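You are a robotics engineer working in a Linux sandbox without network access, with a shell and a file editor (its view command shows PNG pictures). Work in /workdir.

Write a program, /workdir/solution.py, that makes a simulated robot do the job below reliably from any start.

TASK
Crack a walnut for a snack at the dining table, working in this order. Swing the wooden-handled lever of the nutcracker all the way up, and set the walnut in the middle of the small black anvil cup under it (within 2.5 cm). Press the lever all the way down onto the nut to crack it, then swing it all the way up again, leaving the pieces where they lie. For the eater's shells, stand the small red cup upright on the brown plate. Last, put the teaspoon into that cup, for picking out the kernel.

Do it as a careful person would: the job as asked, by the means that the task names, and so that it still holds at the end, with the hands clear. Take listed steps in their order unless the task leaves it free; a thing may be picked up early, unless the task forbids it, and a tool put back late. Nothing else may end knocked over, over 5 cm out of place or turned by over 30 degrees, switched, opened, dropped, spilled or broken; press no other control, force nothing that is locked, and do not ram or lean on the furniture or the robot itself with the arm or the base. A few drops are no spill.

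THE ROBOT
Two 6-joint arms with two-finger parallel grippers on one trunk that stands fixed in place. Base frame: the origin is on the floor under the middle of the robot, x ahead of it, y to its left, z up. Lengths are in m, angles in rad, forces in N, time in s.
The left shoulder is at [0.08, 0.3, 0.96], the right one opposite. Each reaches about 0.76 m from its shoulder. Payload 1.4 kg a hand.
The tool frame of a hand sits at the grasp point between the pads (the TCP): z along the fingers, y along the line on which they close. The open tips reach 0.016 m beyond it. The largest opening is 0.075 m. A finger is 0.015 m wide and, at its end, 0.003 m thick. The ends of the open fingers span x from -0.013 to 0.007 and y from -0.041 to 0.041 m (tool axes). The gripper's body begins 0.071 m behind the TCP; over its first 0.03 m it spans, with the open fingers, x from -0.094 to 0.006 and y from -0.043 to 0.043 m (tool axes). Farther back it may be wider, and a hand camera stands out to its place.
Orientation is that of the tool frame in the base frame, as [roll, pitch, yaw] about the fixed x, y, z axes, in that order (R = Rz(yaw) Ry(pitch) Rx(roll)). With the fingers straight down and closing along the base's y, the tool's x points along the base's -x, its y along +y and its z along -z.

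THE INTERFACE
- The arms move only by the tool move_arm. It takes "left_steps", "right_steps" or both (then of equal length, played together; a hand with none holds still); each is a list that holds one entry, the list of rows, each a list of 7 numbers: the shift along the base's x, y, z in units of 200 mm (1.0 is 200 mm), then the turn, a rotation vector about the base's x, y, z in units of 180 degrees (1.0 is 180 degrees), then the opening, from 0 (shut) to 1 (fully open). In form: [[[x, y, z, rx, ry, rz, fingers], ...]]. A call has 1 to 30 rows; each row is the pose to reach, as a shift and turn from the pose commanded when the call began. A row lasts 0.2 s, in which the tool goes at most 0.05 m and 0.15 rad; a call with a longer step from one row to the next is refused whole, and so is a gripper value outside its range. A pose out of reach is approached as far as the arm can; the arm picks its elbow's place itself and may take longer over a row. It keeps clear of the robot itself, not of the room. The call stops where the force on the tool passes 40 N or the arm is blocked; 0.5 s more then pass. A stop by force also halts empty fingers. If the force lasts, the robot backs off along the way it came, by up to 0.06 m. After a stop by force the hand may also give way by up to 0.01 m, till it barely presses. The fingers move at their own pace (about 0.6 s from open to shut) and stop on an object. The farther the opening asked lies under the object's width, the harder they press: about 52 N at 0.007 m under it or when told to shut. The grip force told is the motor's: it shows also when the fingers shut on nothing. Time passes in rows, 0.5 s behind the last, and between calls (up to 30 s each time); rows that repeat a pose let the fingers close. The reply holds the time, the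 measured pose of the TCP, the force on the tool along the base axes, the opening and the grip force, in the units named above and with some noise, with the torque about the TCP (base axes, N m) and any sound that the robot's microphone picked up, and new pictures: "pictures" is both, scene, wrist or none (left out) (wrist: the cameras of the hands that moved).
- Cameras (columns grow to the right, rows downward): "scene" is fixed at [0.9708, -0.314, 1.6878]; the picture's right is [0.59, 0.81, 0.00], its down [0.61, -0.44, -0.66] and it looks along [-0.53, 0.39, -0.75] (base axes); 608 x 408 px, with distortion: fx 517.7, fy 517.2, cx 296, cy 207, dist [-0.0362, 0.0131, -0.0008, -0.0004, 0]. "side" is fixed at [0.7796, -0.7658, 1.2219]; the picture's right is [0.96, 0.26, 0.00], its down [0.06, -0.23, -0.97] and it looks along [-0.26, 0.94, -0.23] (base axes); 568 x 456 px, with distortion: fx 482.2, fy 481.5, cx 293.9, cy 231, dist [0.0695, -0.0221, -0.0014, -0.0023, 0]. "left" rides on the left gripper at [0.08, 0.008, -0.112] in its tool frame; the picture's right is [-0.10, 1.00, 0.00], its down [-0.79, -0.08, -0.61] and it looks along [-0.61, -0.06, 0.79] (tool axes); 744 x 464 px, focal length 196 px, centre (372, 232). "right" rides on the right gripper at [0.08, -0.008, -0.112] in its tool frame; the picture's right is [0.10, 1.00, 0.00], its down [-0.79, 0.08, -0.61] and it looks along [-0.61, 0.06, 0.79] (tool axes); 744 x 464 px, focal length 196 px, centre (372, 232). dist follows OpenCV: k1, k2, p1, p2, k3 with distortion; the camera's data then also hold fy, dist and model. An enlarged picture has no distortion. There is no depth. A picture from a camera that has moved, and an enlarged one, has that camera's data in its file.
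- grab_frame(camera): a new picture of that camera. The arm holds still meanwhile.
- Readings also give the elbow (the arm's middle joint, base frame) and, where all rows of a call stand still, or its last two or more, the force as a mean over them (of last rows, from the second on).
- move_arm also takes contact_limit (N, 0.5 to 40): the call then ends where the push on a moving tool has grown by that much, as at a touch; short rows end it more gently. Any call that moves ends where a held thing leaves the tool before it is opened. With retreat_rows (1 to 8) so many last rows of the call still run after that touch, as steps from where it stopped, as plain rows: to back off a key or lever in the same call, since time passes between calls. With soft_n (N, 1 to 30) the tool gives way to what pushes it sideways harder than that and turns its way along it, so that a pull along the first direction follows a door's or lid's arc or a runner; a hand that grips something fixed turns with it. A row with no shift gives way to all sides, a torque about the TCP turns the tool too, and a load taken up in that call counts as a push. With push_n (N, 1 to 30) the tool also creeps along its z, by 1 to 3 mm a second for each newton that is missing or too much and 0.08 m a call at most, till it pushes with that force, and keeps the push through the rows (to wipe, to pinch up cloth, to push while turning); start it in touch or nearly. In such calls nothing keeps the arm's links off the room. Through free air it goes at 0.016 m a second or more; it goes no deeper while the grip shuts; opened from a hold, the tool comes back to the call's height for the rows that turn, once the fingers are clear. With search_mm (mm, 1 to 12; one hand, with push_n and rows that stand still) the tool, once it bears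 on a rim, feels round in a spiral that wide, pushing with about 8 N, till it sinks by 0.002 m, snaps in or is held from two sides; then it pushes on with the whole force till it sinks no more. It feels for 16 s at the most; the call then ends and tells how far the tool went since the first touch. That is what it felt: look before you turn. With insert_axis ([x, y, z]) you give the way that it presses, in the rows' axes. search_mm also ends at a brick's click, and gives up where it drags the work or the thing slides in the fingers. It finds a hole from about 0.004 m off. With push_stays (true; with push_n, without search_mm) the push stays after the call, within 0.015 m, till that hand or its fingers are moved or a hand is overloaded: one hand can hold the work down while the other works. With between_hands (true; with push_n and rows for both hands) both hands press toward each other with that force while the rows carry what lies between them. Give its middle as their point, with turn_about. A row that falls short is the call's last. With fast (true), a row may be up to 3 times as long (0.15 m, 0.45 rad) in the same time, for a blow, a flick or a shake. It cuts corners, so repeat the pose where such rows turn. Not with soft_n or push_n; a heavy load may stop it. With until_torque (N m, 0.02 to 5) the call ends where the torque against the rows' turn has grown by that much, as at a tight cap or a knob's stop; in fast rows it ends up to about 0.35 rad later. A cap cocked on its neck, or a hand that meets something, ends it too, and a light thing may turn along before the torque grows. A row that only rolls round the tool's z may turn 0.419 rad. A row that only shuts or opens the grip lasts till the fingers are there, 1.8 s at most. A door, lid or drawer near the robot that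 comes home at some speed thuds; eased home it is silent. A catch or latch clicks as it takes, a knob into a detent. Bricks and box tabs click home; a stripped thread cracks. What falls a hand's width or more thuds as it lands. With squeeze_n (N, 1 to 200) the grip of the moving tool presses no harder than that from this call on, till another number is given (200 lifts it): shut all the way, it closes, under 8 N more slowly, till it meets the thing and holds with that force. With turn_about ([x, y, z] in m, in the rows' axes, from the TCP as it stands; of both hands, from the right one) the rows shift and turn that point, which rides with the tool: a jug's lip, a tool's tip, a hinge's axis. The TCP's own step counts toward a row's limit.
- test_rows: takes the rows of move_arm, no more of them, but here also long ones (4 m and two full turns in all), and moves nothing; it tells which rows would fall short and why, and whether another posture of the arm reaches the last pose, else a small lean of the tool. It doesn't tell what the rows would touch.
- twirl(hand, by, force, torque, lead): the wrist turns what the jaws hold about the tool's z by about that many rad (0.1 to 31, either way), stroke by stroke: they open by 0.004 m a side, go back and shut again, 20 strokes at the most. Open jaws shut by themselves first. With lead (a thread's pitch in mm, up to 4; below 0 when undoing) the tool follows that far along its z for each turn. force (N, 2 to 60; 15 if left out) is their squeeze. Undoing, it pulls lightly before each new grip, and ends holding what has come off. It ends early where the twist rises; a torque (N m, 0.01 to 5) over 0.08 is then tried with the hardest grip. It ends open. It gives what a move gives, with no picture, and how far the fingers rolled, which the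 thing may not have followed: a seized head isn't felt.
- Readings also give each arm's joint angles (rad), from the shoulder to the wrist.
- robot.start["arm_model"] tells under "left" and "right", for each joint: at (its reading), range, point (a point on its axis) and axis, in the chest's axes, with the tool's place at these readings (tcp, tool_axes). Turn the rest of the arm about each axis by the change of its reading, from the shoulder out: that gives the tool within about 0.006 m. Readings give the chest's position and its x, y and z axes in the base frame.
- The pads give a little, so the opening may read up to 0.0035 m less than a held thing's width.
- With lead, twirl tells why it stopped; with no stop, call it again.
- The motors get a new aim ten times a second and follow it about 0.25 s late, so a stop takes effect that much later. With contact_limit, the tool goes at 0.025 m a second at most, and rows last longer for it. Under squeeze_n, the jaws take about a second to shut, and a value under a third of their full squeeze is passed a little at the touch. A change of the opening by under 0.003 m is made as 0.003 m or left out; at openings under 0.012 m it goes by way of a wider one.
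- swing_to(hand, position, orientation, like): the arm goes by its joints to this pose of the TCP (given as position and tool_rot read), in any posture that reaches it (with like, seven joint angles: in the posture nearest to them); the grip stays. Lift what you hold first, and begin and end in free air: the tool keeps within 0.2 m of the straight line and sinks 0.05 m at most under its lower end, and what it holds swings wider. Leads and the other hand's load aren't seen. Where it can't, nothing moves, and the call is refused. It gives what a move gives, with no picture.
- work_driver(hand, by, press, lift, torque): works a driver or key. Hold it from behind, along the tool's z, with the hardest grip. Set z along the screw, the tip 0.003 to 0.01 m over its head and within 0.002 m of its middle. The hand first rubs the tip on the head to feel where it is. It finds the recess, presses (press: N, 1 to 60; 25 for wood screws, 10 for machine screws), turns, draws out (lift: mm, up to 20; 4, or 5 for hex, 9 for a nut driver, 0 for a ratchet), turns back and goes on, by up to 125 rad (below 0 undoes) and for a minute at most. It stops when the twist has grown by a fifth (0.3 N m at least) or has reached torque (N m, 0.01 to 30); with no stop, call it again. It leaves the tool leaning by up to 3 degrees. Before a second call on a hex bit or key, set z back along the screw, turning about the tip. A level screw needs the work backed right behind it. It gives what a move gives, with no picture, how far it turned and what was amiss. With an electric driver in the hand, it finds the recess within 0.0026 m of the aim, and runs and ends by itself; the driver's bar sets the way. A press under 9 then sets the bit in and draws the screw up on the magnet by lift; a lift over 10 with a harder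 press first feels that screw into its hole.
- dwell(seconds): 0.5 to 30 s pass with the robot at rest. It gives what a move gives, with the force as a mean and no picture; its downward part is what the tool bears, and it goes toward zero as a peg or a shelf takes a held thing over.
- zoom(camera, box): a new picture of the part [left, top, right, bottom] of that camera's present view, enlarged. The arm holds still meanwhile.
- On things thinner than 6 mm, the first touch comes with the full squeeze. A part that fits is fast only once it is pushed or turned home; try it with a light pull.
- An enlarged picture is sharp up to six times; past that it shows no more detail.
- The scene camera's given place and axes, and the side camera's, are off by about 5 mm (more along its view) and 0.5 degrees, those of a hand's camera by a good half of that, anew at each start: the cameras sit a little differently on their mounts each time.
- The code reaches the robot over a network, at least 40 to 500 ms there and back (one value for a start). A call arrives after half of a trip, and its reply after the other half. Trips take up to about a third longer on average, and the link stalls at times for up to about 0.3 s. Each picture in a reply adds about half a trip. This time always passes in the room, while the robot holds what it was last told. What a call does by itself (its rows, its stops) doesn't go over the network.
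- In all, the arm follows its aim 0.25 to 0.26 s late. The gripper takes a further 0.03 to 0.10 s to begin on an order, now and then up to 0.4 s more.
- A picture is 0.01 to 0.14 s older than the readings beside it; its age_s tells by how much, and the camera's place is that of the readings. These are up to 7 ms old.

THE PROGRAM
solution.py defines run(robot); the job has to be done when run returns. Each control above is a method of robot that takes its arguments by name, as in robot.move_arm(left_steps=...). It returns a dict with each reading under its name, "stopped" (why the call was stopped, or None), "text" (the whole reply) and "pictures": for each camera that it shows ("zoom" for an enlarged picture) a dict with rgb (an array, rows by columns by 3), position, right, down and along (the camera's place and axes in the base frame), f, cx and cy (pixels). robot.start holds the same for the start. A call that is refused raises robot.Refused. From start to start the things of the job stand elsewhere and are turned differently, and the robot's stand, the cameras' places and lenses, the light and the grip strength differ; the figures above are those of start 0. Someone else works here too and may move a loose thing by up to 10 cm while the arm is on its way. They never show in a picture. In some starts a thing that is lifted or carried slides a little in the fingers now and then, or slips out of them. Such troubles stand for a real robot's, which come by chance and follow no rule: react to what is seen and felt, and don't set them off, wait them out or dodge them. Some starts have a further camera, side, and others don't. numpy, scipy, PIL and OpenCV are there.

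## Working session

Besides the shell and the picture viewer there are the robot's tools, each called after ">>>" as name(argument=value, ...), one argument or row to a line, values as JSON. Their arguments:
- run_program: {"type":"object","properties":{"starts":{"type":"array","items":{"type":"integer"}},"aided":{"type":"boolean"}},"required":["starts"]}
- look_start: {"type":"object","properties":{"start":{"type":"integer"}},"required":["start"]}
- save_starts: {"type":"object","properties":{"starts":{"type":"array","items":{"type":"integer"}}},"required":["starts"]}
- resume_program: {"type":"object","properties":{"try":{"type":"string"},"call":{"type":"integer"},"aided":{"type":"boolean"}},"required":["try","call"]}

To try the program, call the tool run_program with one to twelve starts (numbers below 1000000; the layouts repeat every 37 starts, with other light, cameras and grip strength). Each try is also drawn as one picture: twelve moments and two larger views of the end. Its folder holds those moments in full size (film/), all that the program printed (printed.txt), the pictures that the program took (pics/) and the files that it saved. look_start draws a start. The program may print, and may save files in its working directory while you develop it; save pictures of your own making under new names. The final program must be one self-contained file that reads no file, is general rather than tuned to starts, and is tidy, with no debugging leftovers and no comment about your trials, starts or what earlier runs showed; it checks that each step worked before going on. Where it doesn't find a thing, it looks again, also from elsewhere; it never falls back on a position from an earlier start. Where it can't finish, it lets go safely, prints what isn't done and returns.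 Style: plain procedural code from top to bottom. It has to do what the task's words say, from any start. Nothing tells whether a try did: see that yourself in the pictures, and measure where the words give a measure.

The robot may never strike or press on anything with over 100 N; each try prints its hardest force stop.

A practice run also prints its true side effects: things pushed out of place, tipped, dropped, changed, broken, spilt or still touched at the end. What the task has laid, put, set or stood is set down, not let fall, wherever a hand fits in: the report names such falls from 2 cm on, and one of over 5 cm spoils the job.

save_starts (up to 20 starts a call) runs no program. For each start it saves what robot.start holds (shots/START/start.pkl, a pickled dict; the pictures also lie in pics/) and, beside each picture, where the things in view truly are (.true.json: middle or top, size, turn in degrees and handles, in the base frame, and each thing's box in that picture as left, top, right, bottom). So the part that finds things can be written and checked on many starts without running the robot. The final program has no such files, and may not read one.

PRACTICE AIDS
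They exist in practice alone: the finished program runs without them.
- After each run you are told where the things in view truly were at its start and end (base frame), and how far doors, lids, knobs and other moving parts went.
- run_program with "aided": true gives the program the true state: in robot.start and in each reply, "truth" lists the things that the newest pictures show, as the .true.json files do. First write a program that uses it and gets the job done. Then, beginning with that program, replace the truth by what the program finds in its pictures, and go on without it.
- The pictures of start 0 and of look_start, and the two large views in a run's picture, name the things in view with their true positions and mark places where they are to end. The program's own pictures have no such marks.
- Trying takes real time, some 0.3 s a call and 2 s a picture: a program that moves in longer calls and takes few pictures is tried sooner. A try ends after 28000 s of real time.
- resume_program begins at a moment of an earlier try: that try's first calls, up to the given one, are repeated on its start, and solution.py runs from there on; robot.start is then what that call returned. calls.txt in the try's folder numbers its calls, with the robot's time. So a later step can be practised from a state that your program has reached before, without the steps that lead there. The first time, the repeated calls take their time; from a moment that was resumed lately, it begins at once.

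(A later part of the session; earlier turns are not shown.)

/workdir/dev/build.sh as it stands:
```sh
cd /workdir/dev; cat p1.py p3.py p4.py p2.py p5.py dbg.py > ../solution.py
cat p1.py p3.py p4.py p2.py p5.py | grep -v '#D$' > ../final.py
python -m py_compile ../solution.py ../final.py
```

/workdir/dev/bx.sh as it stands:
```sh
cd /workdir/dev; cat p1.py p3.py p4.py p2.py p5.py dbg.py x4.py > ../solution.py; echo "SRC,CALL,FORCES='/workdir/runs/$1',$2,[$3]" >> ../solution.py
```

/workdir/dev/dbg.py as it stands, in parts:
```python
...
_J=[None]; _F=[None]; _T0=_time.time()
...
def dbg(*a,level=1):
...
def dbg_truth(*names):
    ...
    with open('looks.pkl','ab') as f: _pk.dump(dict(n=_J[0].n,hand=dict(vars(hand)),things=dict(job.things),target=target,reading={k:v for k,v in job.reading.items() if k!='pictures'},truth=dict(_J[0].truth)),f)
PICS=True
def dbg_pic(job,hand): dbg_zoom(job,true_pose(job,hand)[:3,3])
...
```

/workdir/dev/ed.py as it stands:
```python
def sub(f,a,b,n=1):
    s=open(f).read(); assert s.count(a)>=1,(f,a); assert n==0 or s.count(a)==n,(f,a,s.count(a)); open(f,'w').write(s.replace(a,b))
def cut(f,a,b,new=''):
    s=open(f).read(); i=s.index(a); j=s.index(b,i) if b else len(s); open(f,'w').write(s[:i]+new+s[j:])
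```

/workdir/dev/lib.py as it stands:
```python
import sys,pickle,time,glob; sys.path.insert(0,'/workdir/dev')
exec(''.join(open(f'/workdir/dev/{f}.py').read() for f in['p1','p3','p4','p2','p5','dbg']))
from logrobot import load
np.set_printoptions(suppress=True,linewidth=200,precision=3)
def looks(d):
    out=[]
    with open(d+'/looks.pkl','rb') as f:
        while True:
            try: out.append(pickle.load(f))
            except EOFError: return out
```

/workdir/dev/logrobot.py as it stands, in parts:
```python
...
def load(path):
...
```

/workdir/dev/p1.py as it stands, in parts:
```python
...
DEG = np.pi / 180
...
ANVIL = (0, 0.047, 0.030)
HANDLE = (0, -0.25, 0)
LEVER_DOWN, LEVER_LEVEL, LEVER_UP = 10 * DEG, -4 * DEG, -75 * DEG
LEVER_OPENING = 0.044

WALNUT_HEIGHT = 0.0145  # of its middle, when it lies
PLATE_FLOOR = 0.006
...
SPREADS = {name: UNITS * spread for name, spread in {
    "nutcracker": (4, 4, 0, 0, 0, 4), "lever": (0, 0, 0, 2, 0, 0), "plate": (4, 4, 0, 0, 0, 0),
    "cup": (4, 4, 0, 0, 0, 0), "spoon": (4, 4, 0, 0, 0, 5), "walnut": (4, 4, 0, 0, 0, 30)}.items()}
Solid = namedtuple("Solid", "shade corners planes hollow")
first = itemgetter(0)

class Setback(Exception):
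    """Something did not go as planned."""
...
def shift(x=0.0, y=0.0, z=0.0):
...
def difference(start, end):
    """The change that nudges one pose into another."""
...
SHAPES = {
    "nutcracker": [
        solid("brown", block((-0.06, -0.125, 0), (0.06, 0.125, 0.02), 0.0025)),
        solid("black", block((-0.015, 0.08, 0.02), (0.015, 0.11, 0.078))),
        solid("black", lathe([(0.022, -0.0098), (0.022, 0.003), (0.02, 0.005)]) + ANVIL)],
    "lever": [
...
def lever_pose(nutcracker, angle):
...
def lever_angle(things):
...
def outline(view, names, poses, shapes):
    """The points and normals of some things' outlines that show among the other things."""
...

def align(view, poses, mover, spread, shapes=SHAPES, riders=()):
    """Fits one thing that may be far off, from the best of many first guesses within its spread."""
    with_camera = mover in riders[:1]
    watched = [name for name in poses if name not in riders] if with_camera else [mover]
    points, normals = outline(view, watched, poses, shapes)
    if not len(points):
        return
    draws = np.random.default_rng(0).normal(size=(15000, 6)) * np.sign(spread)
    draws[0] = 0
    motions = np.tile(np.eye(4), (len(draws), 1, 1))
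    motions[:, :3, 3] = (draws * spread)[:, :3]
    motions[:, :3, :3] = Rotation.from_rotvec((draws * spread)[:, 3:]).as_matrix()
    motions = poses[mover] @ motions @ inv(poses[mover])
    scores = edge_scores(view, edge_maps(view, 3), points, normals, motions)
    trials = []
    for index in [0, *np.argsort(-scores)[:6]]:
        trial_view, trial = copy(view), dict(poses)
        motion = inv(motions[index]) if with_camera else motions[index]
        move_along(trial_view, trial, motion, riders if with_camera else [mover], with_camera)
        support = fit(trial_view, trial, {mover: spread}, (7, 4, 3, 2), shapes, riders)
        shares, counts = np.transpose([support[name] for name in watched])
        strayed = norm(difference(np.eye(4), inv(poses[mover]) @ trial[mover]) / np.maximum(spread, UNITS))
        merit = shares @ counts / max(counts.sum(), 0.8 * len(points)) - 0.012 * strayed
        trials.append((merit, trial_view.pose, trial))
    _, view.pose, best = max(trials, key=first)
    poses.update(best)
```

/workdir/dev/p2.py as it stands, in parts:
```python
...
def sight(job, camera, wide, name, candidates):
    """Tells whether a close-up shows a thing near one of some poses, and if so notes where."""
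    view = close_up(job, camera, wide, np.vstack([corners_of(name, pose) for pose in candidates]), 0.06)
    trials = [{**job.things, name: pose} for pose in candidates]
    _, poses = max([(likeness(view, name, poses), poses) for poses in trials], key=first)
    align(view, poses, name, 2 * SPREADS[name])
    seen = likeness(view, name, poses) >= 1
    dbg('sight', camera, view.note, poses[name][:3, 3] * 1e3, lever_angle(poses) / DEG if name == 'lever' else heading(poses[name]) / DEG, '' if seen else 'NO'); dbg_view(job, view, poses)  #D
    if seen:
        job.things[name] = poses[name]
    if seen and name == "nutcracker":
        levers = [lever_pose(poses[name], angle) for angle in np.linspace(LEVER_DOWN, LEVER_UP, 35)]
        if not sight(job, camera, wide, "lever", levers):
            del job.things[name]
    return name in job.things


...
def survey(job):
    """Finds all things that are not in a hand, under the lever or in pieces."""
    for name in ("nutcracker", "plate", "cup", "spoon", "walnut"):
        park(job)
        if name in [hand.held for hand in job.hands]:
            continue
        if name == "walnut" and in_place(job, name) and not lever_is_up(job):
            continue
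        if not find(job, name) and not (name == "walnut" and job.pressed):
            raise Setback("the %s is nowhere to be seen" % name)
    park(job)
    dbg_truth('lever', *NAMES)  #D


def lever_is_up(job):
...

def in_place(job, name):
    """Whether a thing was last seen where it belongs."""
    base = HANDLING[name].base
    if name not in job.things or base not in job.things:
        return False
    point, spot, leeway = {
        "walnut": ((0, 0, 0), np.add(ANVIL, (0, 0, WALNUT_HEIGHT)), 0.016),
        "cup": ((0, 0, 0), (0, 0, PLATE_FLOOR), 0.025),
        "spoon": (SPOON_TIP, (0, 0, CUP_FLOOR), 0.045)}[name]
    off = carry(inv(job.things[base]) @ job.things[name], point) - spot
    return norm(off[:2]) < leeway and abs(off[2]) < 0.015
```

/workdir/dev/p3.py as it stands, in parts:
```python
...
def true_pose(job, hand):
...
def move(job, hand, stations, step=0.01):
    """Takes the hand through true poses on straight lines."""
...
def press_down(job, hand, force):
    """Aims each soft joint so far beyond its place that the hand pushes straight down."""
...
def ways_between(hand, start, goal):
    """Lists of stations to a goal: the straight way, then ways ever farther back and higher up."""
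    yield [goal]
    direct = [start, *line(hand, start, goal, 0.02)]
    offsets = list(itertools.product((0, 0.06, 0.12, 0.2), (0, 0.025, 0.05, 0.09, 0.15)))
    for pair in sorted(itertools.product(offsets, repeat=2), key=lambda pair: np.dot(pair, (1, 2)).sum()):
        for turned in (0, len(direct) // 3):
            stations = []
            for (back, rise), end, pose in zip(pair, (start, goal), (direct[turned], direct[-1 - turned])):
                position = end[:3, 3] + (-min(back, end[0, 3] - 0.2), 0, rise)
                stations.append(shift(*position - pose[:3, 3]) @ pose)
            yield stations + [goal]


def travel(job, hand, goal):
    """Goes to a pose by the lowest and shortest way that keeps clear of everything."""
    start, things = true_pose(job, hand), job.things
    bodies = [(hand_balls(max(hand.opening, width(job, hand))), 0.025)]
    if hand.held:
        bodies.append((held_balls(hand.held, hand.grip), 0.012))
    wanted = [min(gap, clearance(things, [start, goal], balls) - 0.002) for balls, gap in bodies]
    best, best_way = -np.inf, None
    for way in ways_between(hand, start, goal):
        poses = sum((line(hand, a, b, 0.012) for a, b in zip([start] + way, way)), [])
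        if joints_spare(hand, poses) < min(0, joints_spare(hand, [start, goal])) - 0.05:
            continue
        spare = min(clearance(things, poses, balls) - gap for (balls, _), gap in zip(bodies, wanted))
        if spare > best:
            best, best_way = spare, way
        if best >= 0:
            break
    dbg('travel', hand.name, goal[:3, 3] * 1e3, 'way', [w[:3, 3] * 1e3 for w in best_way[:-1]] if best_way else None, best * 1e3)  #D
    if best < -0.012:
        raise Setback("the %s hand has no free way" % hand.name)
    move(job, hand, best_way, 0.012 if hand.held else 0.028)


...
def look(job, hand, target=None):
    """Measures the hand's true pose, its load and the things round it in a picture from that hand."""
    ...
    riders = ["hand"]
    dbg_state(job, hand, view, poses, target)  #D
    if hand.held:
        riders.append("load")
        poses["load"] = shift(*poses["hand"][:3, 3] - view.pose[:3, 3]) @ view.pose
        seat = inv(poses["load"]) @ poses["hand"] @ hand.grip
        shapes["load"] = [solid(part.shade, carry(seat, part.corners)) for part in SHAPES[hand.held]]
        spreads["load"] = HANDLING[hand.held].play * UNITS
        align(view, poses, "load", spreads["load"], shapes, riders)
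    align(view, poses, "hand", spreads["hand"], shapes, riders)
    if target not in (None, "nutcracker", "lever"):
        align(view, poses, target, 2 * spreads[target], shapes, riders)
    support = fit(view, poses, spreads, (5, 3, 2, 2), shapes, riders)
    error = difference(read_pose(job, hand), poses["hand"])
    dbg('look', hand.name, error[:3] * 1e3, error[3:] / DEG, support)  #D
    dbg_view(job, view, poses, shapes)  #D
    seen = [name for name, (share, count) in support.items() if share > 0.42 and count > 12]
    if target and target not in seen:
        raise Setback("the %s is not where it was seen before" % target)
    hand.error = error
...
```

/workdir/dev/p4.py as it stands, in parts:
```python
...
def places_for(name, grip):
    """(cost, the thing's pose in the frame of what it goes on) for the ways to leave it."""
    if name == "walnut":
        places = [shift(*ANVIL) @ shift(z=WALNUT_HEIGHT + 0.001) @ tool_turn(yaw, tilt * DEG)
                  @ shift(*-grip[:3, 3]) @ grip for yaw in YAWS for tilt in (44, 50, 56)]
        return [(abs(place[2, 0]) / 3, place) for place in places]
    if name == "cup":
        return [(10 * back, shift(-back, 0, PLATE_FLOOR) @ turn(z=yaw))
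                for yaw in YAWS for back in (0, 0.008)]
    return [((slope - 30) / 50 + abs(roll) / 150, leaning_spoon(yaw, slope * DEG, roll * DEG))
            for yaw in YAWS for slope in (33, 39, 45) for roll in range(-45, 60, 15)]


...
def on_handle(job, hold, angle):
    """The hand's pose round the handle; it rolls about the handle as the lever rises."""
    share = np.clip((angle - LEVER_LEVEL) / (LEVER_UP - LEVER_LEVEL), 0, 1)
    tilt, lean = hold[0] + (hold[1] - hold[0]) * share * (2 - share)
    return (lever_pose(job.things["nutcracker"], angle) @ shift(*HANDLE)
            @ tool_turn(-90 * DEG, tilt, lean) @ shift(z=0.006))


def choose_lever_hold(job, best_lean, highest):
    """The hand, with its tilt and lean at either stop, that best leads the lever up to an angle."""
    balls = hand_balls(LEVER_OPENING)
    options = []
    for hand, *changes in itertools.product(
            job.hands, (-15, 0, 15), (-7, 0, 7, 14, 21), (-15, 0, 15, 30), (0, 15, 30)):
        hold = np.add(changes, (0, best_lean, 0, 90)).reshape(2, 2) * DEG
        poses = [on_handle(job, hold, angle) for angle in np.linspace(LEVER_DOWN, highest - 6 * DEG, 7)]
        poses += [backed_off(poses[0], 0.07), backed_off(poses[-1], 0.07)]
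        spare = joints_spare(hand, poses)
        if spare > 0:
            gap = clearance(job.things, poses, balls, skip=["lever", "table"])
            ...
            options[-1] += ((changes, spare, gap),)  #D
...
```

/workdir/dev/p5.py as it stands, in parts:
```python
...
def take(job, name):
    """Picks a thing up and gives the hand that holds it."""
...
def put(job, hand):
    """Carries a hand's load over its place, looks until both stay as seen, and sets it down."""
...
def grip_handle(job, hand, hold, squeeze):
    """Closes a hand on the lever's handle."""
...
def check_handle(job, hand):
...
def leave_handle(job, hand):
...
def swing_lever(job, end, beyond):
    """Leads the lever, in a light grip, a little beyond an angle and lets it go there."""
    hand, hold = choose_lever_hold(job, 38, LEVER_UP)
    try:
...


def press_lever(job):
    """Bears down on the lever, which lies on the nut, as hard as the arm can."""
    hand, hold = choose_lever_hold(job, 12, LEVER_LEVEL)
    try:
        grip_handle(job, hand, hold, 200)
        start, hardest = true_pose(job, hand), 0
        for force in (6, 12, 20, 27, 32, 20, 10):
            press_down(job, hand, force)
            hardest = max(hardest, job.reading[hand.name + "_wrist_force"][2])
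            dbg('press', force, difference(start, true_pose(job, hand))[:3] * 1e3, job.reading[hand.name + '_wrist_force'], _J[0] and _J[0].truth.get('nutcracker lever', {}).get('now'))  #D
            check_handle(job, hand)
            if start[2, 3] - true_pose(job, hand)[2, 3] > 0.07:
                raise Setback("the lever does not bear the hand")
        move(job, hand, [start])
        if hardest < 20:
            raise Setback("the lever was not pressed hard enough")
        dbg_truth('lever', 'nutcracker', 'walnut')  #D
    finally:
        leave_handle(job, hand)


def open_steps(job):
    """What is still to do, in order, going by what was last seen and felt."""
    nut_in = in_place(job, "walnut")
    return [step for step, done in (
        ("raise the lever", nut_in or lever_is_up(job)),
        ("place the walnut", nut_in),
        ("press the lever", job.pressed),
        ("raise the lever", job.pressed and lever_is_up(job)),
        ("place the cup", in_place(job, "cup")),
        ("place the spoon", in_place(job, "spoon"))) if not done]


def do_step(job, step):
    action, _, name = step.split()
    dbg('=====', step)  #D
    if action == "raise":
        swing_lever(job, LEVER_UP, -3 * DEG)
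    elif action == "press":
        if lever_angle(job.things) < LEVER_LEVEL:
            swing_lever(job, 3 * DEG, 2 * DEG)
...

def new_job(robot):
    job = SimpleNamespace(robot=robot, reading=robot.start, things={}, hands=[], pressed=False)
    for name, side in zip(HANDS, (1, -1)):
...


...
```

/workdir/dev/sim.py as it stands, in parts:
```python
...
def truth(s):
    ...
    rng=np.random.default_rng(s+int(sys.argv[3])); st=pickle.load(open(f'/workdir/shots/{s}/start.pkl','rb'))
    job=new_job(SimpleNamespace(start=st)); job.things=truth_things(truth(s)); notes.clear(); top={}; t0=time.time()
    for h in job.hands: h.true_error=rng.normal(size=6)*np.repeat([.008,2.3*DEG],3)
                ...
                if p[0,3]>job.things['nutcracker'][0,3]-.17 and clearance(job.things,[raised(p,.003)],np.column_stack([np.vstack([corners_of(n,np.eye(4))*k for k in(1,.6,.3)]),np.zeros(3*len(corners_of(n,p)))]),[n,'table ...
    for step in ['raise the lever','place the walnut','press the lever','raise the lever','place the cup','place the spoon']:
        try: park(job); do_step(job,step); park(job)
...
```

```bash
cd /workdir/dev; export OMP_NUM_THREADS=1 OPENBLAS_NUM_THREADS=1; python - <<'E'
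from ed import *
f='p3.py'
cut(f,'    offsets = list(itertools','def travel','''    pairs = itertools.product(*[
        [(back + rise, end[:3, 3] + (-min(back, end[0, 3] - 0.2), 0, rise))
         for back in (0, 0.06, 0.12, 0.2) for rise in (0, 0.012, 0.025, 0.05, 0.09, 0.15)] for end in (start, goal)])
    ranked = [(cost + more + 2 * max(here[2], there[2]), here, there) for (cost, here), (more, there) in pairs]
    for _, *positions in sorted(ranked, key=first):
        for turned in (0, len(direct) // 3):
            yield [shift(*position - pose[:3, 3]) @ pose
                   for position, pose in zip(positions, (direct[turned], direct[-1 - turned]))] + [goal]


''')
f='p4.py'
sub(f,'''    tilt, lean = hold[0] + (hold[1] - hold[0]) * share * (2 - share)
    return (lever_pose(job.things["nutcracker"], angle) @ shift(*HANDLE)''','''    tilt, lean = hold.low + (hold.high - hold.low) * share * (2 - share)
    return (lever_pose(job.things["nutcracker"], angle) @ shift(y=-hold.radius)''')
sub(f,'def choose_lever_hold(job, best_lean, highest):','def choose_lever_hold(job, radius, best_lean, highest):')
sub(f,'hold = np.add(changes, (0, best_lean, 0, 90)).reshape(2, 2) * DEG','hold = Hold(radius, *np.add(changes, (0, best_lean, 0, 90)).reshape(2, 2) * DEG)')
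f='p1.py'
sub(f,'HANDLE = (0, -0.25, 0)\n','HANDLE_MIDDLE, HANDLE_END = 0.25, 0.266  # from the pivot\n')
sub(f,'first = itemgetter','Hold = namedtuple("Hold", "radius low high")\nfirst = itemgetter')
f='p5.py'
sub(f,'choose_lever_hold(job, 38,','choose_lever_hold(job, HANDLE_MIDDLE, 38,')
cut(f,'def press_lever','def new_job','''def press_lever(job):
    """Bears down on the lever, which lies on the nut, and sees whether it then sinks to its stop."""
    hand, hold = choose_lever_hold(job, HANDLE_END, 12, LEVER_LEVEL)
    try:
        grip_handle(job, hand, hold, 200)
        if lever_is_home(job) and not job.presses:
            del job.things["walnut"]
            raise Setback("the walnut is no longer under the lever")
        start, hardest = true_pose(job, hand), PRESS_FORCES[min(job.presses, len(PRESS_FORCES) - 1)]
        job.presses += 1
        for force in (6, 12, 20, 27, hardest, 20, 10):
            press_down(job, hand, force)
            if force == hardest: dbg('press', force, difference(start, true_pose(job, hand))[:3] * 1e3, job.reading.get(hand.name + '_mean force'), _J[0] and _J[0].truth.get('nutcracker lever', {}).get('now')); dbg_truth('nutcracker', 'walnut')  #D
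            check_handle(job, hand)
            if start[2, 3] - true_pose(job, hand)[2, 3] > 0.07:
                raise Setback("the lever does not bear the hand")
        move(job, hand, [start])
    finally:
        leave_handle(job, hand)
    job.reading = job.robot.dwell(seconds=1.5)
    look(job, hand, "lever")
    job.cracked = lever_is_home(job)
    dbg('cracked', job.cracked, lever_angle(job.things) / DEG); dbg_truth('lever')  #D
    if job.cracked:
        del job.things["walnut"]


def open_steps(job):
    """What is still to do, in order, going by what was last seen and felt."""
    nut_in = job.cracked or in_place(job, "walnut")
    return [step for step, done in (
        ("raise the lever", nut_in or lever_is_up(job)),
        ("place the walnut", nut_in),
        ("crack the walnut", job.cracked),
        ("raise the lever", job.cracked and lever_is_up(job)),
        ("place the cup", in_place(job, "cup")),
        ("place the spoon", in_place(job, "spoon"))) if not done]


def do_step(job, step):
    action, _, name = step.split()
    dbg('=====', step)  #D
    if action == "raise":
        swing_lever(job, LEVER_UP, -3 * DEG)
    elif action == "crack":
        if lever_angle(job.things) < LEVER_LEVEL:
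            swing_lever(job, 3 * DEG, 2 * DEG)
        press_lever(job)
    else:
        holders = [hand for hand in job.hands if hand.held == name]
        put(job, holders[0] if holders else take(job, name))


''')
sub(f,'pressed=False','presses=0, cracked=False')
sub('p1.py','LEVER_OPENING = 0.044\n','LEVER_OPENING = 0.044\nPRESS_FORCES = (27.1, 30, 33, 36, 39, 44, 52)\n')
f='p2.py'
sub(f,'''name == "walnut" and in_place(job, name) and not lever_is_up(job):''','''name == "walnut" and (job.cracked or in_place(job, name) and not lever_is_up(job)):''')
sub(f,''' and not (name == "walnut" and job.pressed):''',':')
sub(f,'def in_place(','''def lever_is_home(job):
    """Whether the lever is lower than a whole nut would let it be."""
    return lever_angle(job.things) > LEVER_DOWN - 1.6 * DEG


def in_place(''')
sub('p3.py','if target not in (None, "nutcracker", "lever"):','if target in spreads:')
sub('sim.py',"'press the lever'","'crack the lever'")
sub('p4.py','shift(z=WALNUT_HEIGHT + 0.001)','shift(0, 0.001, WALNUT_HEIGHT + 0.001)')
sub('dbg.py','PICS=True','PICS=False')
E
(python sim.py 0 2 0 > /tmp/o0 2>&1 & python sim.py 1 2 0 > /tmp/o1 2>&1; wait); cat /tmp/o0 /tmp/o1 | tr '\n' ';'; sh build.sh
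```

```text
Traceback (most recent call last):;  File "/workdir/dev/sim.py", line 38, in <module>;    try: park(job); do_step(job,step); park(job);                    ~~~~~~~^^^^^^^^^^;  File "<string>", line 1099, in do_step;  File "<string>", line 1071, in press_lever;AttributeError: 'types.SimpleNamespace' object has no attribute 'dwell';Traceback (most recent call last):;  File "/workdir/dev/sim.py", line 38, in <module>;    try: park(job); do_step(job,step); park(job);                    ~~~~~~~^^^^^^^^^^;  File "<string>", line 1099, in do_step;  File "<string>", line 1071, in press_lever;AttributeError: 'types.SimpleNamespace' object has no attribute 'dwell';
```

```bash
cd /workdir/dev; export OMP_NUM_THREADS=1 OPENBLAS_NUM_THREADS=1; sed -i 's/SimpleNamespace(start=st)/SimpleNamespace(start=st,dwell=lambda seconds:job.reading)/' sim.py
cat >> lib.py <<'E'
def replay(L,S,mod=None):
    import copy as _c
    hand=SimpleNamespace(**_c.deepcopy(S['hand'])); hand.mount_known=True
    job=SimpleNamespace(reading=S['reading'],things=dict(S['things']),hands=[hand],robot=SimpleNamespace(grab_frame=lambda camera:L[S['n']][2]))
    if mod: mod(job,hand)
    try: job.view=look(job,hand,S['target']); job.ok=True
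    except Setback: job.ok=False
    return job,hand
E
python - <<'E'
from ed import *
f='p3.py'
sub(f,'''    align(view, poses, "hand", spreads["hand"], shapes, riders)
    if target in spreads:
''','''    marks = [name for name in job.things if name != target or name == "nutcracker"]
    if len(outline(view, marks, poses, shapes)[0]) < 100:
        marks = list(job.things)
    align(view, poses, "hand", spreads["hand"], marks, shapes, riders)
    if target in spreads:
''')
sub(f,'2 * spreads[target], shapes','2 * spreads[target], [target], shapes')
sub(f,'spreads["load"], shapes','spreads["load"], ["load"], shapes')
sub('p2.py','2 * SPREADS[name])','2 * SPREADS[name], [name])')
f='p1.py'
sub(f,'''def align(view, poses, mover, spread, shapes=SHAPES, riders=()):
    """Fits one thing that may be far off, from the best of many first guesses within its spread."""''','''def align(view, poses, mover, spread, watched, shapes=SHAPES, riders=()):
    """Fits one thing that may be far off, from the guesses that best suit the watched outlines."""''')
sub(f,'''    watched = [name for name in poses if name not in riders] if with_camera else [mover]
''','')
E
cat > t2.py <<'E'
from lib import *
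import lib; lib.dbg=lambda *a,**k:None
for d in sys.argv[1:]:
    d='/workdir/runs/'+d; L=load(d)
    for S in looks(d):
        t=S['truth']['nutcracker lever']['now']
        if S['target']=='lever' and t>0:
            out=[]
            for a in (3,5,10):
                def mod(job,hand): job.things['lever']=lever_pose(job.things['nutcracker'],a*DEG)
                job,hand=replay(L,S,mod); out.append('%5.1f%s'%(lever_angle(job.things)/DEG,' ' if job.ok else '!'))
            print(d[-2:],S['n'],t,*out,flush=True,end=' | ')
E
(python t2.py 015_start0 015_start7 015_start20 > /tmp/o0 2>&1 & python t2.py 015_start2  > /tmp/o1 2>&1; wait); cat /tmp/o0 /tmp/o1; (python sim.py 0 2 0 > /tmp/o0 2>&1 & python sim.py 1 2 0 > /tmp/o1 2>&1; wait); cat /tmp/o0 /tmp/o1 | tr '\n' ';'; sh build.sh
```

```text
t0 16 10.0  10.6    9.9    9.7  | t0 18 10.0   9.5    9.9    9.8  | t0 82 4.9   4.4    4.6    6.3  | t0 84 4.9   4.6    4.6    6.5  | t0 108 5.0   4.0    4.8    4.6  | t0 110 5.0   4.6    5.0    4.8  | t7 16 10.0  10.0   10.0    9.9  | t7 18 10.0   9.3    9.2   10.1  | 20 16 10.0   9.8    9.8    9.8  | 20 18 10.0  10.1   10.0   10.1  | 20 89 4.7   3.3    4.9    6.9  | 20 91 4.7   4.3    4.4    4.2  | 20 114 5.3   4.3    4.9    4.8  | 20 116 5.3   5.0    5.0    4.9  | t2 16 10.0   9.2    9.5    9.6  | t2 18 10.0   9.2    9.5    9.7  | t2 39 10.0  10.5    7.7    9.9  | t2 41 10.0   9.5    9.9    9.7  | t2 60 10.0  10.2   10.5   10.2  | t2 62 10.0   9.3    9.9    9.9  | t2 125 4.8   4.3    4.4    6.6  | t2 127 4.8   4.5    4.7    4.6  | t2 150 10.0   9.7    9.8    9.7  | t2 152 10.0   9.3    9.9    9.8  | 0 3s [69, 40, 75] ;2 3s [69, 41, 76] ;4 4s [69, 41, 76] ;6 3s [69, 41, 77] ;8 4s [69, 40, 74] ;10 4s [69, 41, 76] ;12 3s [69, 40, 79] ;14 4s [69, 41, 76] ;16 4s [69, 40, 76]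 ;18 3s [67, 41, 76] ;20 5s [69, 40, 74] ;22 3s [69, 41, 76] ;24 3s [69, 41, 76] ;26 4s [69, 40, 74] ;28 4s [69, 40, 74] ;30 3s [69, 41, 76] ;32 4s [69, 40, 74] ;34 4s [69, 41, 77] ;36 4s [69, 40, 74] ;1 3s [69, 40, 74] ;3 3s [69, 41, 76] ;5 5s [69, 40, 98] ;7 5s [68, 41, 77] ;9 4s [69, 41, 76] ;11 3s [69, 41, 76] ;13 4s [69, 41, 76] ;15 3s [69, 40, 74] ;17 4s [69, 40, 74] ;19 3s [69, 41, 76] ;21 4s [69, 41, 79] ;23 3s [69, 41, 76] ;25 3s [69, 41, 77] ;27 3s [69, 41, 86] ;29 4s [69, 40, 74] ;31 4s [69, 41, 76] ;33 3s [69, 40, 75] ;35 4s [67, 40, 74] ;
```

```bash
cd /workdir/dev; python - <<'E'
from ed import *
sub('p5.py','''    look(job, hand, "lever")
    job.cracked''','''    job.things["lever"] = lever_pose(job.things["nutcracker"], (lever_angle(job.things) + LEVER_DOWN) / 2)
    look(job, hand, "lever")
    job.cracked''')
E
sh build.sh
```

```text
(no output)
```

>>> run_program(
  starts=[3,7,8,18,35],
  aided=true,
)

```text
start 3: the program ran to its end; ended at 822 s after 498 calls; force stops 9, the hardest at 46 N; side effects: none; picture: runs/023_start3/film.png
truly, at the start (base frame, m): nutcracker lever middle [0.6, -0.14, 0.803], turned to 10.0 degrees (shut -75.0, open 10.0); walnut middle [0.455, -0.188, 0.775], turned 13.0 degrees; nutcracker anvil top [0.6, -0.018, 0.79], turned 90.0 degrees; custard cup middle [0.455, 0.244, 0.783], turned 128.0 degrees; nut dish middle [0.654, 0.224, 0.772], turned 3.0 degrees; teaspoon middle [0.461, 0.017, 0.762], turned -127.0 degrees; beeswax candle middle [0.7, 0.37, 0.797], turned 90.0 degrees; lever nutcracker middle [0.6, -0.065, 0.799], turned 0.0 degrees; beeswax candle middle [0.77, 0.43, 0.797], turned 90.0 degrees
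truly, at the end (base frame, m): nutcracker lever middle [0.602, -0.14, 0.803], turned to 10.0 degrees (shut -75.0, open 10.0); walnut middle [-20.247, 42.148, -99.985], turned 86.0 degrees; nutcracker anvil top [0.601, -0.018, 0.79], turned 90.0 degrees; custard cup middle [0.455, 0.244, 0.783], turned 128.0 degrees; nut dish middle [0.654, 0.224, 0.772], turned 3.0 degrees; teaspoon middle [0.461, 0.017, 0.762], turned -127.0 degrees
truly, parts that move: nutcracker lever turns from -75 (shut) to 10 (open) degrees: 10 at the start, -75 to 10 on the way, 10 at the end
Setback: stopped in row 10 (right hand): the force on the tool passed its limit at 46 N (the readings are from after the stop); the commanded pose is now the measured one
Setback: stopped in row 8 (right hand): the force on the tool passed its limit at 40 N (the readings are from after the stop); the commanded pose is now the measured one
Setback: the right hand met something on its way
Setback: the right hand met something on its way
Setback: stopped in row 7 (right hand): the force on the tool passed its limit at 40 N (the readings are from after the stop); the commanded pose is now the measured one
Setback: stopped in row 8 (right hand): the force on the tool passed its limit at 42 N (the readings are from after the stop); the commanded pose is now the measured one
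Setback: stopped in row 8 (right hand): the force on the tool passed its limit at 41 N (the readings are from after the stop); the commanded pose is now the measured one
Setback: stopped in row 8 (right hand): the force on the tool passed its limit at 40 N (the readings are from after the stop); the commanded pose is now the measured one
Setback: stopped in row 8 (right hand): the force on the tool passed its limit at 40 N (the readings are from after the stop); the commanded pose is now the measured one
Setback: the right hand met something on its way
Setback: stopped in row 8 (right hand): the force on the tool passed its limit at 41 N (the readings are from after the stop); the commanded pose is now the measured one
Setback: stopped in row 8 (right hand): the force on the tool passed its limit at 40 N (the readings are from after the stop); the commanded pose is now the measured one
Not done: crack the walnut, raise the lever, place the cup, place the spoon

start 7: the program ran to its end; ended at 521 s after 279 calls; force stops 0; side effects: none; picture: runs/023_start7/film.png
truly, at the start (base frame, m): nutcracker lever middle [0.5, 0.16, 0.803], turned to 10.0 degrees (shut -75.0, open 10.0); walnut middle [0.322, 0.191, 0.775], turned -19.0 degrees; nutcracker anvil top [0.5, 0.282, 0.79], turned 90.0 degrees; custard cup middle [0.369, 0.49, 0.783], turned 139.0 degrees; nut dish middle [0.604, 0.507, 0.772], turned -93.0 degrees; teaspoon middle [0.358, 0.344, 0.762], turned 52.0 degrees; lever nutcracker middle [0.5, 0.235, 0.799], turned 0.0 degrees; beeswax candle middle [0.6, 0.67, 0.797], turned 90.0 degrees
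truly, at the end (base frame, m): nutcracker lever middle [0.5, 0.285, 1.001], turned to -75.0 degrees (shut -75.0, open 10.0); walnut middle [-20.348, 42.446, -99.985], turned 94.0 degrees; nutcracker anvil top [0.5, 0.282, 0.79], turned 90.0 degrees; custard cup middle [0.605, 0.509, 0.788], turned 142.0 degrees; nut dish middle [0.604, 0.507, 0.772], turned -93.0 degrees; teaspoon middle [0.594, 0.537, 0.805], turned -64.0 degrees; lever nutcracker middle [0.5, 0.235, 0.799], turned 0.0 degrees
truly, parts that move: nutcracker lever turns from -75 (shut) to 10 (open) degrees: 10 at the start, -75 to 10 on the way, -75 at the end
The job is done.

start 8: the program ran to its end; ended at 1020 s after 502 calls; force stops 12, the hardest at 46 N; side effects: none; picture: runs/023_start8/film.png
truly, at the start (base frame, m): nutcracker lever middle [0.6, -0.09, 0.803], turned to 10.0 degrees (shut -75.0, open 10.0); walnut middle [0.497, -0.076, 0.775], turned 169.0 degrees; nutcracker anvil top [0.6, 0.032, 0.79], turned 90.0 degrees; custard cup middle [0.486, 0.221, 0.783], turned -7.0 degrees; nut dish middle [0.664, 0.256, 0.772], turned 4.0 degrees; teaspoon middle [0.49, 0.057, 0.762], turned 81.0 degrees; beeswax candle middle [0.7, 0.42, 0.797], turned 90.0 degrees; lever nutcracker middle [0.6, -0.015, 0.799], turned 0.0 degrees; beeswax candle middle [0.77, 0.48, 0.797], turned 90.0 degrees
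truly, at the end (base frame, m): nutcracker lever middle [0.604, -0.086, 0.803], turned to 10.0 degrees (shut -75.0, open 10.0); walnut middle [-20.254, 42.198, -99.985], turned -137.0 degrees; nutcracker anvil top [0.603, 0.036, 0.79], turned 90.0 degrees; custard cup middle [0.486, 0.221, 0.783], turned -7.0 degrees; nut dish middle [0.664, 0.256, 0.772], turned 4.0 degrees; teaspoon middle [0.49, 0.057, 0.762], turned 81.0 degrees
truly, parts that move: nutcracker lever turns from -75 (shut) to 10 (open) degrees: 10 at the start, -75 to 10 on the way, 10 at the end
Setback: stopped in row 10 (right hand): the arm was blocked; the commanded pose is now the measured one
Setback: stopped in row 6 (right hand): the force on the tool passed its limit at 40 N (the readings are from after the stop); the commanded pose is now the measured one
Setback: stopped in row 7 (right hand): the force on the tool passed its limit at 41 N (the readings are from after the stop); the commanded pose is now the measured one
Setback: stopped in row 7 (right hand): the force on the tool passed its limit at 40 N (the readings are from after the stop); the commanded pose is now the measured one
Setback: stopped in row 8 (right hand): the force on the tool passed its limit at 40 N (the readings are from after the stop); the commanded pose is now the measured one
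Setback: stopped in row 9 (right hand): the force on the tool passed its limit at 41 N (the readings are from after the stop); the commanded pose is now the measured one
Setback: stopped in row 9 (right hand): the force on the tool passed its limit at 41 N (the readings are from after the stop); the commanded pose is now the measured one
Setback: stopped in row 9 (right hand): the force on the tool passed its limit at 42 N (the readings are from after the stop); the commanded pose is now the measured one
Setback: stopped in row 9 (right hand): the force on the tool passed its limit at 42 N (the readings are from after the stop); the commanded pose is now the measured one
Setback: stopped in row 9 (right hand): the force on the tool passed its limit at 40 N (the readings are from after the stop); the commanded pose is now the measured one
Setback: stopped in row 10 (right hand): the force on the tool passed its limit at 41 N (the readings are from after the stop); the commanded pose is now the measured one
Setback: stopped in row 9 (right hand): the force on the tool passed its limit at 44 N (the readings are from after the stop); the commanded pose is now the measured one
Setback: stopped in row 9 (right hand): the force on the tool passed its limit at 46 N (the readings are from after the stop); the commanded pose is now the measured one
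Not done: crack the walnut, raise the lever, place the cup, place the spoon

start 18: the program ran to its end; ended at 353 s after 312 calls; force stops 0; side effects: nutcracker is still touched; walnut is still touched; picture: runs/023_start18/film.png
truly, at the start (base frame, m): nutcracker lever middle [0.6, -0.04, 0.803], turned to 10.0 degrees (shut -75.0, open 10.0); walnut middle [0.496, 0.046, 0.775], turned -179.0 degrees; nutcracker anvil top [0.6, 0.082, 0.79], turned 90.0 degrees; custard cup middle [0.473, 0.296, 0.783], turned -174.0 degrees; nut dish middle [0.673, 0.32, 0.772], turned 2.0 degrees; teaspoon middle [0.431, 0.091, 0.762], turned 89.0 degrees; lever nutcracker middle [0.6, 0.035, 0.799], turned 0.0 degrees; beeswax candle middle [0.7, 0.47, 0.797], turned 90.0 degrees; beeswax candle middle [0.77, 0.53, 0.797], turned 90.0 degrees
truly, at the end (base frame, m): nutcracker lever middle [0.633, 0.097, 1.0], turned to -74.3 degrees (shut -75.0, open 10.0); walnut middle [0.594, 0.068, 0.799], turned 117.0 degrees; nutcracker anvil top [0.633, 0.096, 0.79], turned 81.0 degrees; custard cup middle [0.473, 0.296, 0.783], turned -174.0 degrees; nut dish middle [0.673, 0.32, 0.772], turned 2.0 degrees; teaspoon middle [0.431, 0.091, 0.762], turned 89.0 degrees; lever nutcracker middle [0.625, 0.05, 0.799], turned -9.0 degrees; used porridge bowl middle [1.0, 0.12, 0.791], turned 90.0 degrees; beeswax candle middle [0.7, 0.47, 0.797], turned 90.0 degrees
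truly, parts that move: nutcracker lever turns from -75 (shut) to 10 (open) degrees: 10 at the start, -75 to 10 on the way, -74.3 at the end
Setback: stopped in row 12 (right hand): the held thing left the tool; the commanded pose is now the measured one
Setback: the right hand met something on its way
Setback: the right hand met something on its way
Setback: the right hand met something on its way
Setback: the right hand met something on its way
Setback: the right hand met something on its way
Setback: the right hand met something on its way
Setback: the right hand met something on its way
Setback: the right hand met something on its way
Setback: the right hand met something on its way
Setback: the right hand met something on its way
Setback: the right hand met something on its way
Setback: the right hand met something on its way
Setback: the right hand met something on its way
Setback: the right hand met something on its way
Setback: the right hand met something on its way
Setback: the right hand met something on its way
Setback: the right hand met something on its way
The hands may not be clear: the right hand met something on its way
Not done: place the walnut, crack the walnut, raise the lever, place the cup, place the spoon

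start 35: the program ran to its end; ended at 894 s after 483 calls; force stops 11, the hardest at 64 N; side effects: none; picture: runs/023_start35/film.png
truly, at the start (base frame, m): nutcracker lever middle [0.6, -0.09, 0.803], turned to 10.0 degrees (shut -75.0, open 10.0); walnut middle [0.457, -0.064, 0.775], turned -10.0 degrees; nutcracker anvil top [0.6, 0.032, 0.79], turned 90.0 degrees; custard cup middle [0.49, 0.254, 0.783], turned 129.0 degrees; nut dish middle [0.704, 0.256, 0.772], turned -6.0 degrees; teaspoon middle [0.446, 0.054, 0.762], turned 96.0 degrees; beeswax candle middle [0.7, 0.42, 0.797], turned 90.0 degrees; lever nutcracker middle [0.6, -0.015, 0.799], turned 0.0 degrees; beeswax candle middle [0.77, 0.48, 0.797], turned 90.0 degrees
truly, at the end (base frame, m): nutcracker lever middle [0.59, -0.092, 0.803], turned to 10.0 degrees (shut -75.0, open 10.0); walnut middle [-20.251, 42.196, -99.985], turned 56.0 degrees; nutcracker anvil top [0.597, 0.03, 0.79], turned 87.0 degrees; custard cup middle [0.49, 0.254, 0.783], turned 129.0 degrees; nut dish middle [0.704, 0.256, 0.772], turned -6.0 degrees; teaspoon middle [0.446, 0.054, 0.762], turned 96.0 degrees
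truly, parts that move: nutcracker lever turns from -75 (shut) to 10 (open) degrees: 10 at the start, -75 to 10 on the way, 10 at the end
Setback: stopped in row 12 (right hand): the arm was blocked; the commanded pose is now the measured one
Setback: stopped in row 11 (right hand): the force on the tool passed its limit at 40 N (the readings are from after the stop); the commanded pose is now the measured one
Setback: stopped in row 13 (right hand): the force on the tool passed its limit at 41 N (the readings are from after the stop); the commanded pose is now the measured one
Setback: stopped in row 11 (right hand): the force on the tool passed its limit at 40 N (the readings are from after the stop); the commanded pose is now the measured one
Setback: stopped in row 13 (right hand): the force on the tool passed its limit at 40 N (the readings are from after the stop); the commanded pose is now the measured one
Setback: stopped in row 11 (right hand): the force on the tool passed its limit at 42 N (the readings are from after the stop); the commanded pose is now the measured one
Setback: stopped in row 13 (right hand): the force on the tool passed its limit at 40 N (the readings are from after the stop); the commanded pose is now the measured one
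Setback: stopped in row 8 (right hand): the force on the tool passed its limit at 64 N (the readings are from after the stop); the commanded pose is now the measured one
Setback: stopped in row 7 (right hand): the force on the tool passed its limit at 40 N (the readings are from after the stop); the commanded pose is now the measured one
Setback: stopped in row 8 (right hand): the force on the tool passed its limit at 42 N (the readings are from after the stop); the commanded pose is now the measured one
Setback: stopped in row 8 (right hand): the force on the tool passed its limit at 40 N (the readings are from after the stop); the commanded pose is now the measured one
Setback: stopped in row 10 (right hand): the force on the tool passed its limit at 40 N (the readings are from after the stop); the commanded pose is now the measured one
Not done: crack the walnut, raise the lever, place the cup, place the spoon
```

```bash
cd /workdir; for s in 3 7 8 35; do echo == $s; grep -v '^~' runs/023_start$s/dbg.txt | grep -A400 '===== crack' | grep 'press\|cracked\|STOP\|TRUE walnut\|TOUCH' | cut -c1-90 | awk '!/TRUE walnut/ || $0 ~ /-99/ || !s++' | head -15; done
```

```text
== 3
90 press 27.1 [-8.0 -4.5 -25.3] (1.24,0.86,25.4) 7
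90    TRUE walnut [600.0 -13.0 804.0] 76 14
97 cracked False 5.39
119 press 30 [-7.5 -3.8 -25.3] (3.61,0.45,28.1) 7.2
126 cracked False 5.03
146 press 33 [-7.5 -4.3 -27.6] (1.83,0.74,30) 7.4
153 cracked False 5.06
173 press 36 [-5.5 -6.2 -41.3] (3.87,1.69,29.6) 7.2
180 cracked False 5.06
201 STOP stopped in row 10 (right hand): the force on the tool passed its limit at 46 N (t
229 STOP stopped in row 8 (right hand): the force on the tool passed its limit at 40 N (th
237    TRUE walnut [-20247.0 42148.0 -99985.0] 86 13
258    TRUE walnut [-20247.0 42148.0 -99985.0] 86 13
280    TRUE walnut [-20247.0 42148.0 -99985.0] 86 13
302 STOP stopped in row 7 (right hand): the force on the tool passed its limit at 40 N (th
== 7
95 press 27.1 [-6.5 1.7 -25.9] (-2.34,2.34,26.1) 6.9
95    TRUE walnut [501.0 288.0 804.0] 100 13
102 cracked False 4.9
124 press 30 [-7.5 3.1 -19.4] (-1.03,-0.37,27.7) 7.1
131 cracked False 5.13
152 press 33 [-8.6 2.9 -20.3] (-0.79,0.44,30.6) 7.3
159 cracked False 5.1
180 press 36 [-9.0 2.5 -21.6] (-0.92,1.34,33.2) 7.4
187 cracked True 9.58
193    TRUE walnut [-20348.0 42446.0 -99985.0] 94 16
204   TOUCH [-0.0 1.5 -4.4] (-6.9,-2.2,11.6)
216    TRUE walnut [-20348.0 42446.0 -99985.0] 94 16
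248    TRUE walnut [-20348.0 42446.0 -99985.0] 94 16
279    TRUE walnut [-20348.0 42446.0 -99985.0] 94 16
== 8
91 press 27.1 [-8.4 -2.6 -24.5] (-3.35,-0.34,25.8) 7.1
91    TRUE walnut [599.0 34.0 803.0] -132 18
98 cracked False 5.3
118 press 30 [-7.6 -3.8 -25.1] (-3.08,-0.19,27.5) 7.2
125 cracked False 5.14
145 press 33 [-8.4 -5.7 -27.7] (3.9,0.88,31.6) 7.4
152 cracked False 5.4
171 STOP stopped in row 10 (right hand): the arm was blocked; the commanded pose is now th
197 STOP stopped in row 6 (right hand): the force on the tool passed its limit at 40 N (th
205    TRUE walnut [-20254.0 42198.0 -99985.0] -137 18
219   TOUCH [7.7 3.9 1.2] (-12.8,-8.9,15.1)
226 STOP stopped in row 7 (right hand): the force on the tool passed its limit at 41 N (th
234    TRUE walnut [-20254.0 42198.0 -99985.0] -137 18
248   TOUCH [-5.6 1.0 -1.3] (9.7,-1.8,3.9)
255 STOP stopped in row 7 (right hand): the force on the tool passed its limit at 40 N (th
== 35
94 press 27.1 [-6.2 -3.1 -25.3] (2.43,0.74,25.7) 6.8
94    TRUE walnut [600.0 37.0 804.0] 57 17
101 cracked False 4.78
122 press 30 [-7.1 -3.8 -28.6] (0.04,0.52,27.3) 6.9
129 cracked False 4.92
149 press 33 [-7.6 -4.2 -29.5] (3.21,1.2,29.7) 6.9
156 cracked False 4.92
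176 press 36 [-7.9 -3.6 -31.6] (3.68,0.37,32.7) 7
183 cracked False 4.9
203 STOP stopped in row 12 (right hand): the arm was blocked; the commanded pose is now th
227 STOP stopped in row 11 (right hand): the force on the tool passed its limit at 40 N (t
251 STOP stopped in row 13 (right hand): the force on the tool passed its limit at 41 N (t
276 STOP stopped in row 11 (right hand): the force on the tool passed its limit at 40 N (t
299 STOP stopped in row 13 (right hand): the force on the tool passed its limit at 40 N (t
323 STOP stopped in row 11 (right hand): the force on the tool passed its limit at 42 N (t
```

```bash
cd /workdir; grep -v '^~' runs/023_start18/dbg.txt | grep -A75 -m1 '===== place the wal' | grep -v 'sight scene (\(pl\|cup\|sp\|lev\)\|TRUE \(pl\|cup\|sp\|lev\)' | cut -c1-170 | tail -52
```

```text
44   settled [5.5 1.8 -1.7] (-5.7,-2.7,0)
44    TRUE walnut [496.0 46.0 775.0] -179 14
44    EST walnut [500.1 45.5 774.5] -41.3
45   settled [6.3 4.5 2.8] (8.2,5,-0.6)
46 fingers 0 34.9 15.1
46   took [-4.2 -3.2 4.0 -8.9 -5.5 -28.9]
46    TRUE walnut [495.0 47.0 776.0] -180 14
47   place 0.517
47 travel right [584.4 63.2 843.1] way ([500.8 39.3 820.4],[584.4 63.2 843.1]) 0.0531
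49 look right [1.6 0.4 -12.1] [-3.3 -0.4 3.4] nut:(0.878,460) lev:(0.2,5) pla:(0.443,140) cup:(0.809,109) loa:(0.496,65)
49   regrip [0.5 -0.0 0.4 0.0 -0.0 0.0]
49    REL walnut est [-29.0 -14.1 35.8] 7.36 -160 true [-24.4 -11.6 36.0] 18 91
49   risk 0.407 [0.0 16.0 -135.0] [32.8 55.2 11.5 7.9] [-0.1 0.0 0.6 -0.0 0.0 0.0]
49 travel right [601.4 81.3 827.0] way () 0.265
51 look right [-12.6 -10.5 -11.4] [-3.2 -0.6 8.1] nut:(0.898,448) lev:(0.769,13) pla:(0.299,130) cup:(0.0399,127) loa:(0.506,65)
51   regrip [-0.4 0.0 -0.3 0.0 0.0 -0.0]
51    REL walnut est [-26.3 -13.9 38.5] 7.8 -156 true [-23.6 -10.6 39.0] 19 90
51   risk 0.405 [0.0 16.0 -135.0] [32.8 55.2 11.5 7.9] [0.1 -0.0 -0.5 0.0 0.0 0.0]
52   settled [8.0 1.1 -11.4] (1.8,-0.1,-1.5)
52 SETBACK the right hand met something on its way
52 travel right [504.7 41.5 807.2] way ([593.4 80.2 829.8],[504.7 41.5 819.2]) 0.485
53 TEXT (right hand out of reach, approached as far as the arm can: row 1 (row 1: the arm is stretched; short by 0.002 m and 0.07 rad))
55 sight scene (nutcracker,0.591,581,581,28,50.2,11.4) [628.3 51.6 760.0] -7.74 
56 travel right [504.7 41.5 807.2] way () 1.92
58 travel right [504.7 41.5 807.2] way () 1.92
60 travel right [504.7 41.5 807.2] way () 1.92
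62 travel right [504.7 41.5 807.2] way () 1.92
63 travel right [504.7 41.5 807.2] way () 1.92
64    TRUE nutcracker [623.0 48.0 799.0] -8 0
64    TRUE walnut [592.0 87.0 800.0] 106 33
64 ===== place the walnut
64   place inf
64 travel right [504.7 41.5 805.2] way () 1.84
66 look right [4.6 0.7 -13.3] [-2.7 -0.4 4.0] nut:(0.726,276) lev:(0.701,18) pla:(0.63,100) cup:(0.51,173) loa:(0.438,65)
66   regrip [0.3 -0.0 0.2 0.0 0.0 -0.0]
67   settled [-79.1 -34.4 -9.9] (6,4.3,-1.1)
67 SETBACK the right hand met something on its way
67 travel right [504.6 41.5 807.6] way () 2.07
69 sight scene (nutcracker,0.605,581,581,27.9,52.5,13.4) [628.3 51.5 760.0] -7.76 
70 travel right [504.6 41.5 807.6] way () 2.04
72 travel right [504.6 41.5 807.6] way () 2.03
74 travel right [504.6 41.5 807.6] way () 2.03
76 travel right [504.6 41.5 807.6] way () 2.03
77 travel right [504.6 41.5 807.6] way () 2.03
78    TRUE nutcracker [623.0 48.0 799.0] -8 0
78    TRUE walnut [577.0 78.0 799.0] 111 33
78 ===== place the walnut
78   place 0.567
78 travel right [609.6 80.0 843.6] way () 9.18
79 TEXT (right hand out of reach, approached as far as the arm can: row 16 (row 16: the arm is stretched; short by 0.004 m and 0.052 rad))
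80 look right [1.4 -6.0 -11.9] [-3.4 1.5 3.1] nut:(0.73,462) lev:(0.872,30) pla:(0.708,210) loa:(0.532,65)
80   regrip [-0.5 0.0 -0.4 0.0 0.0 0.0]
```

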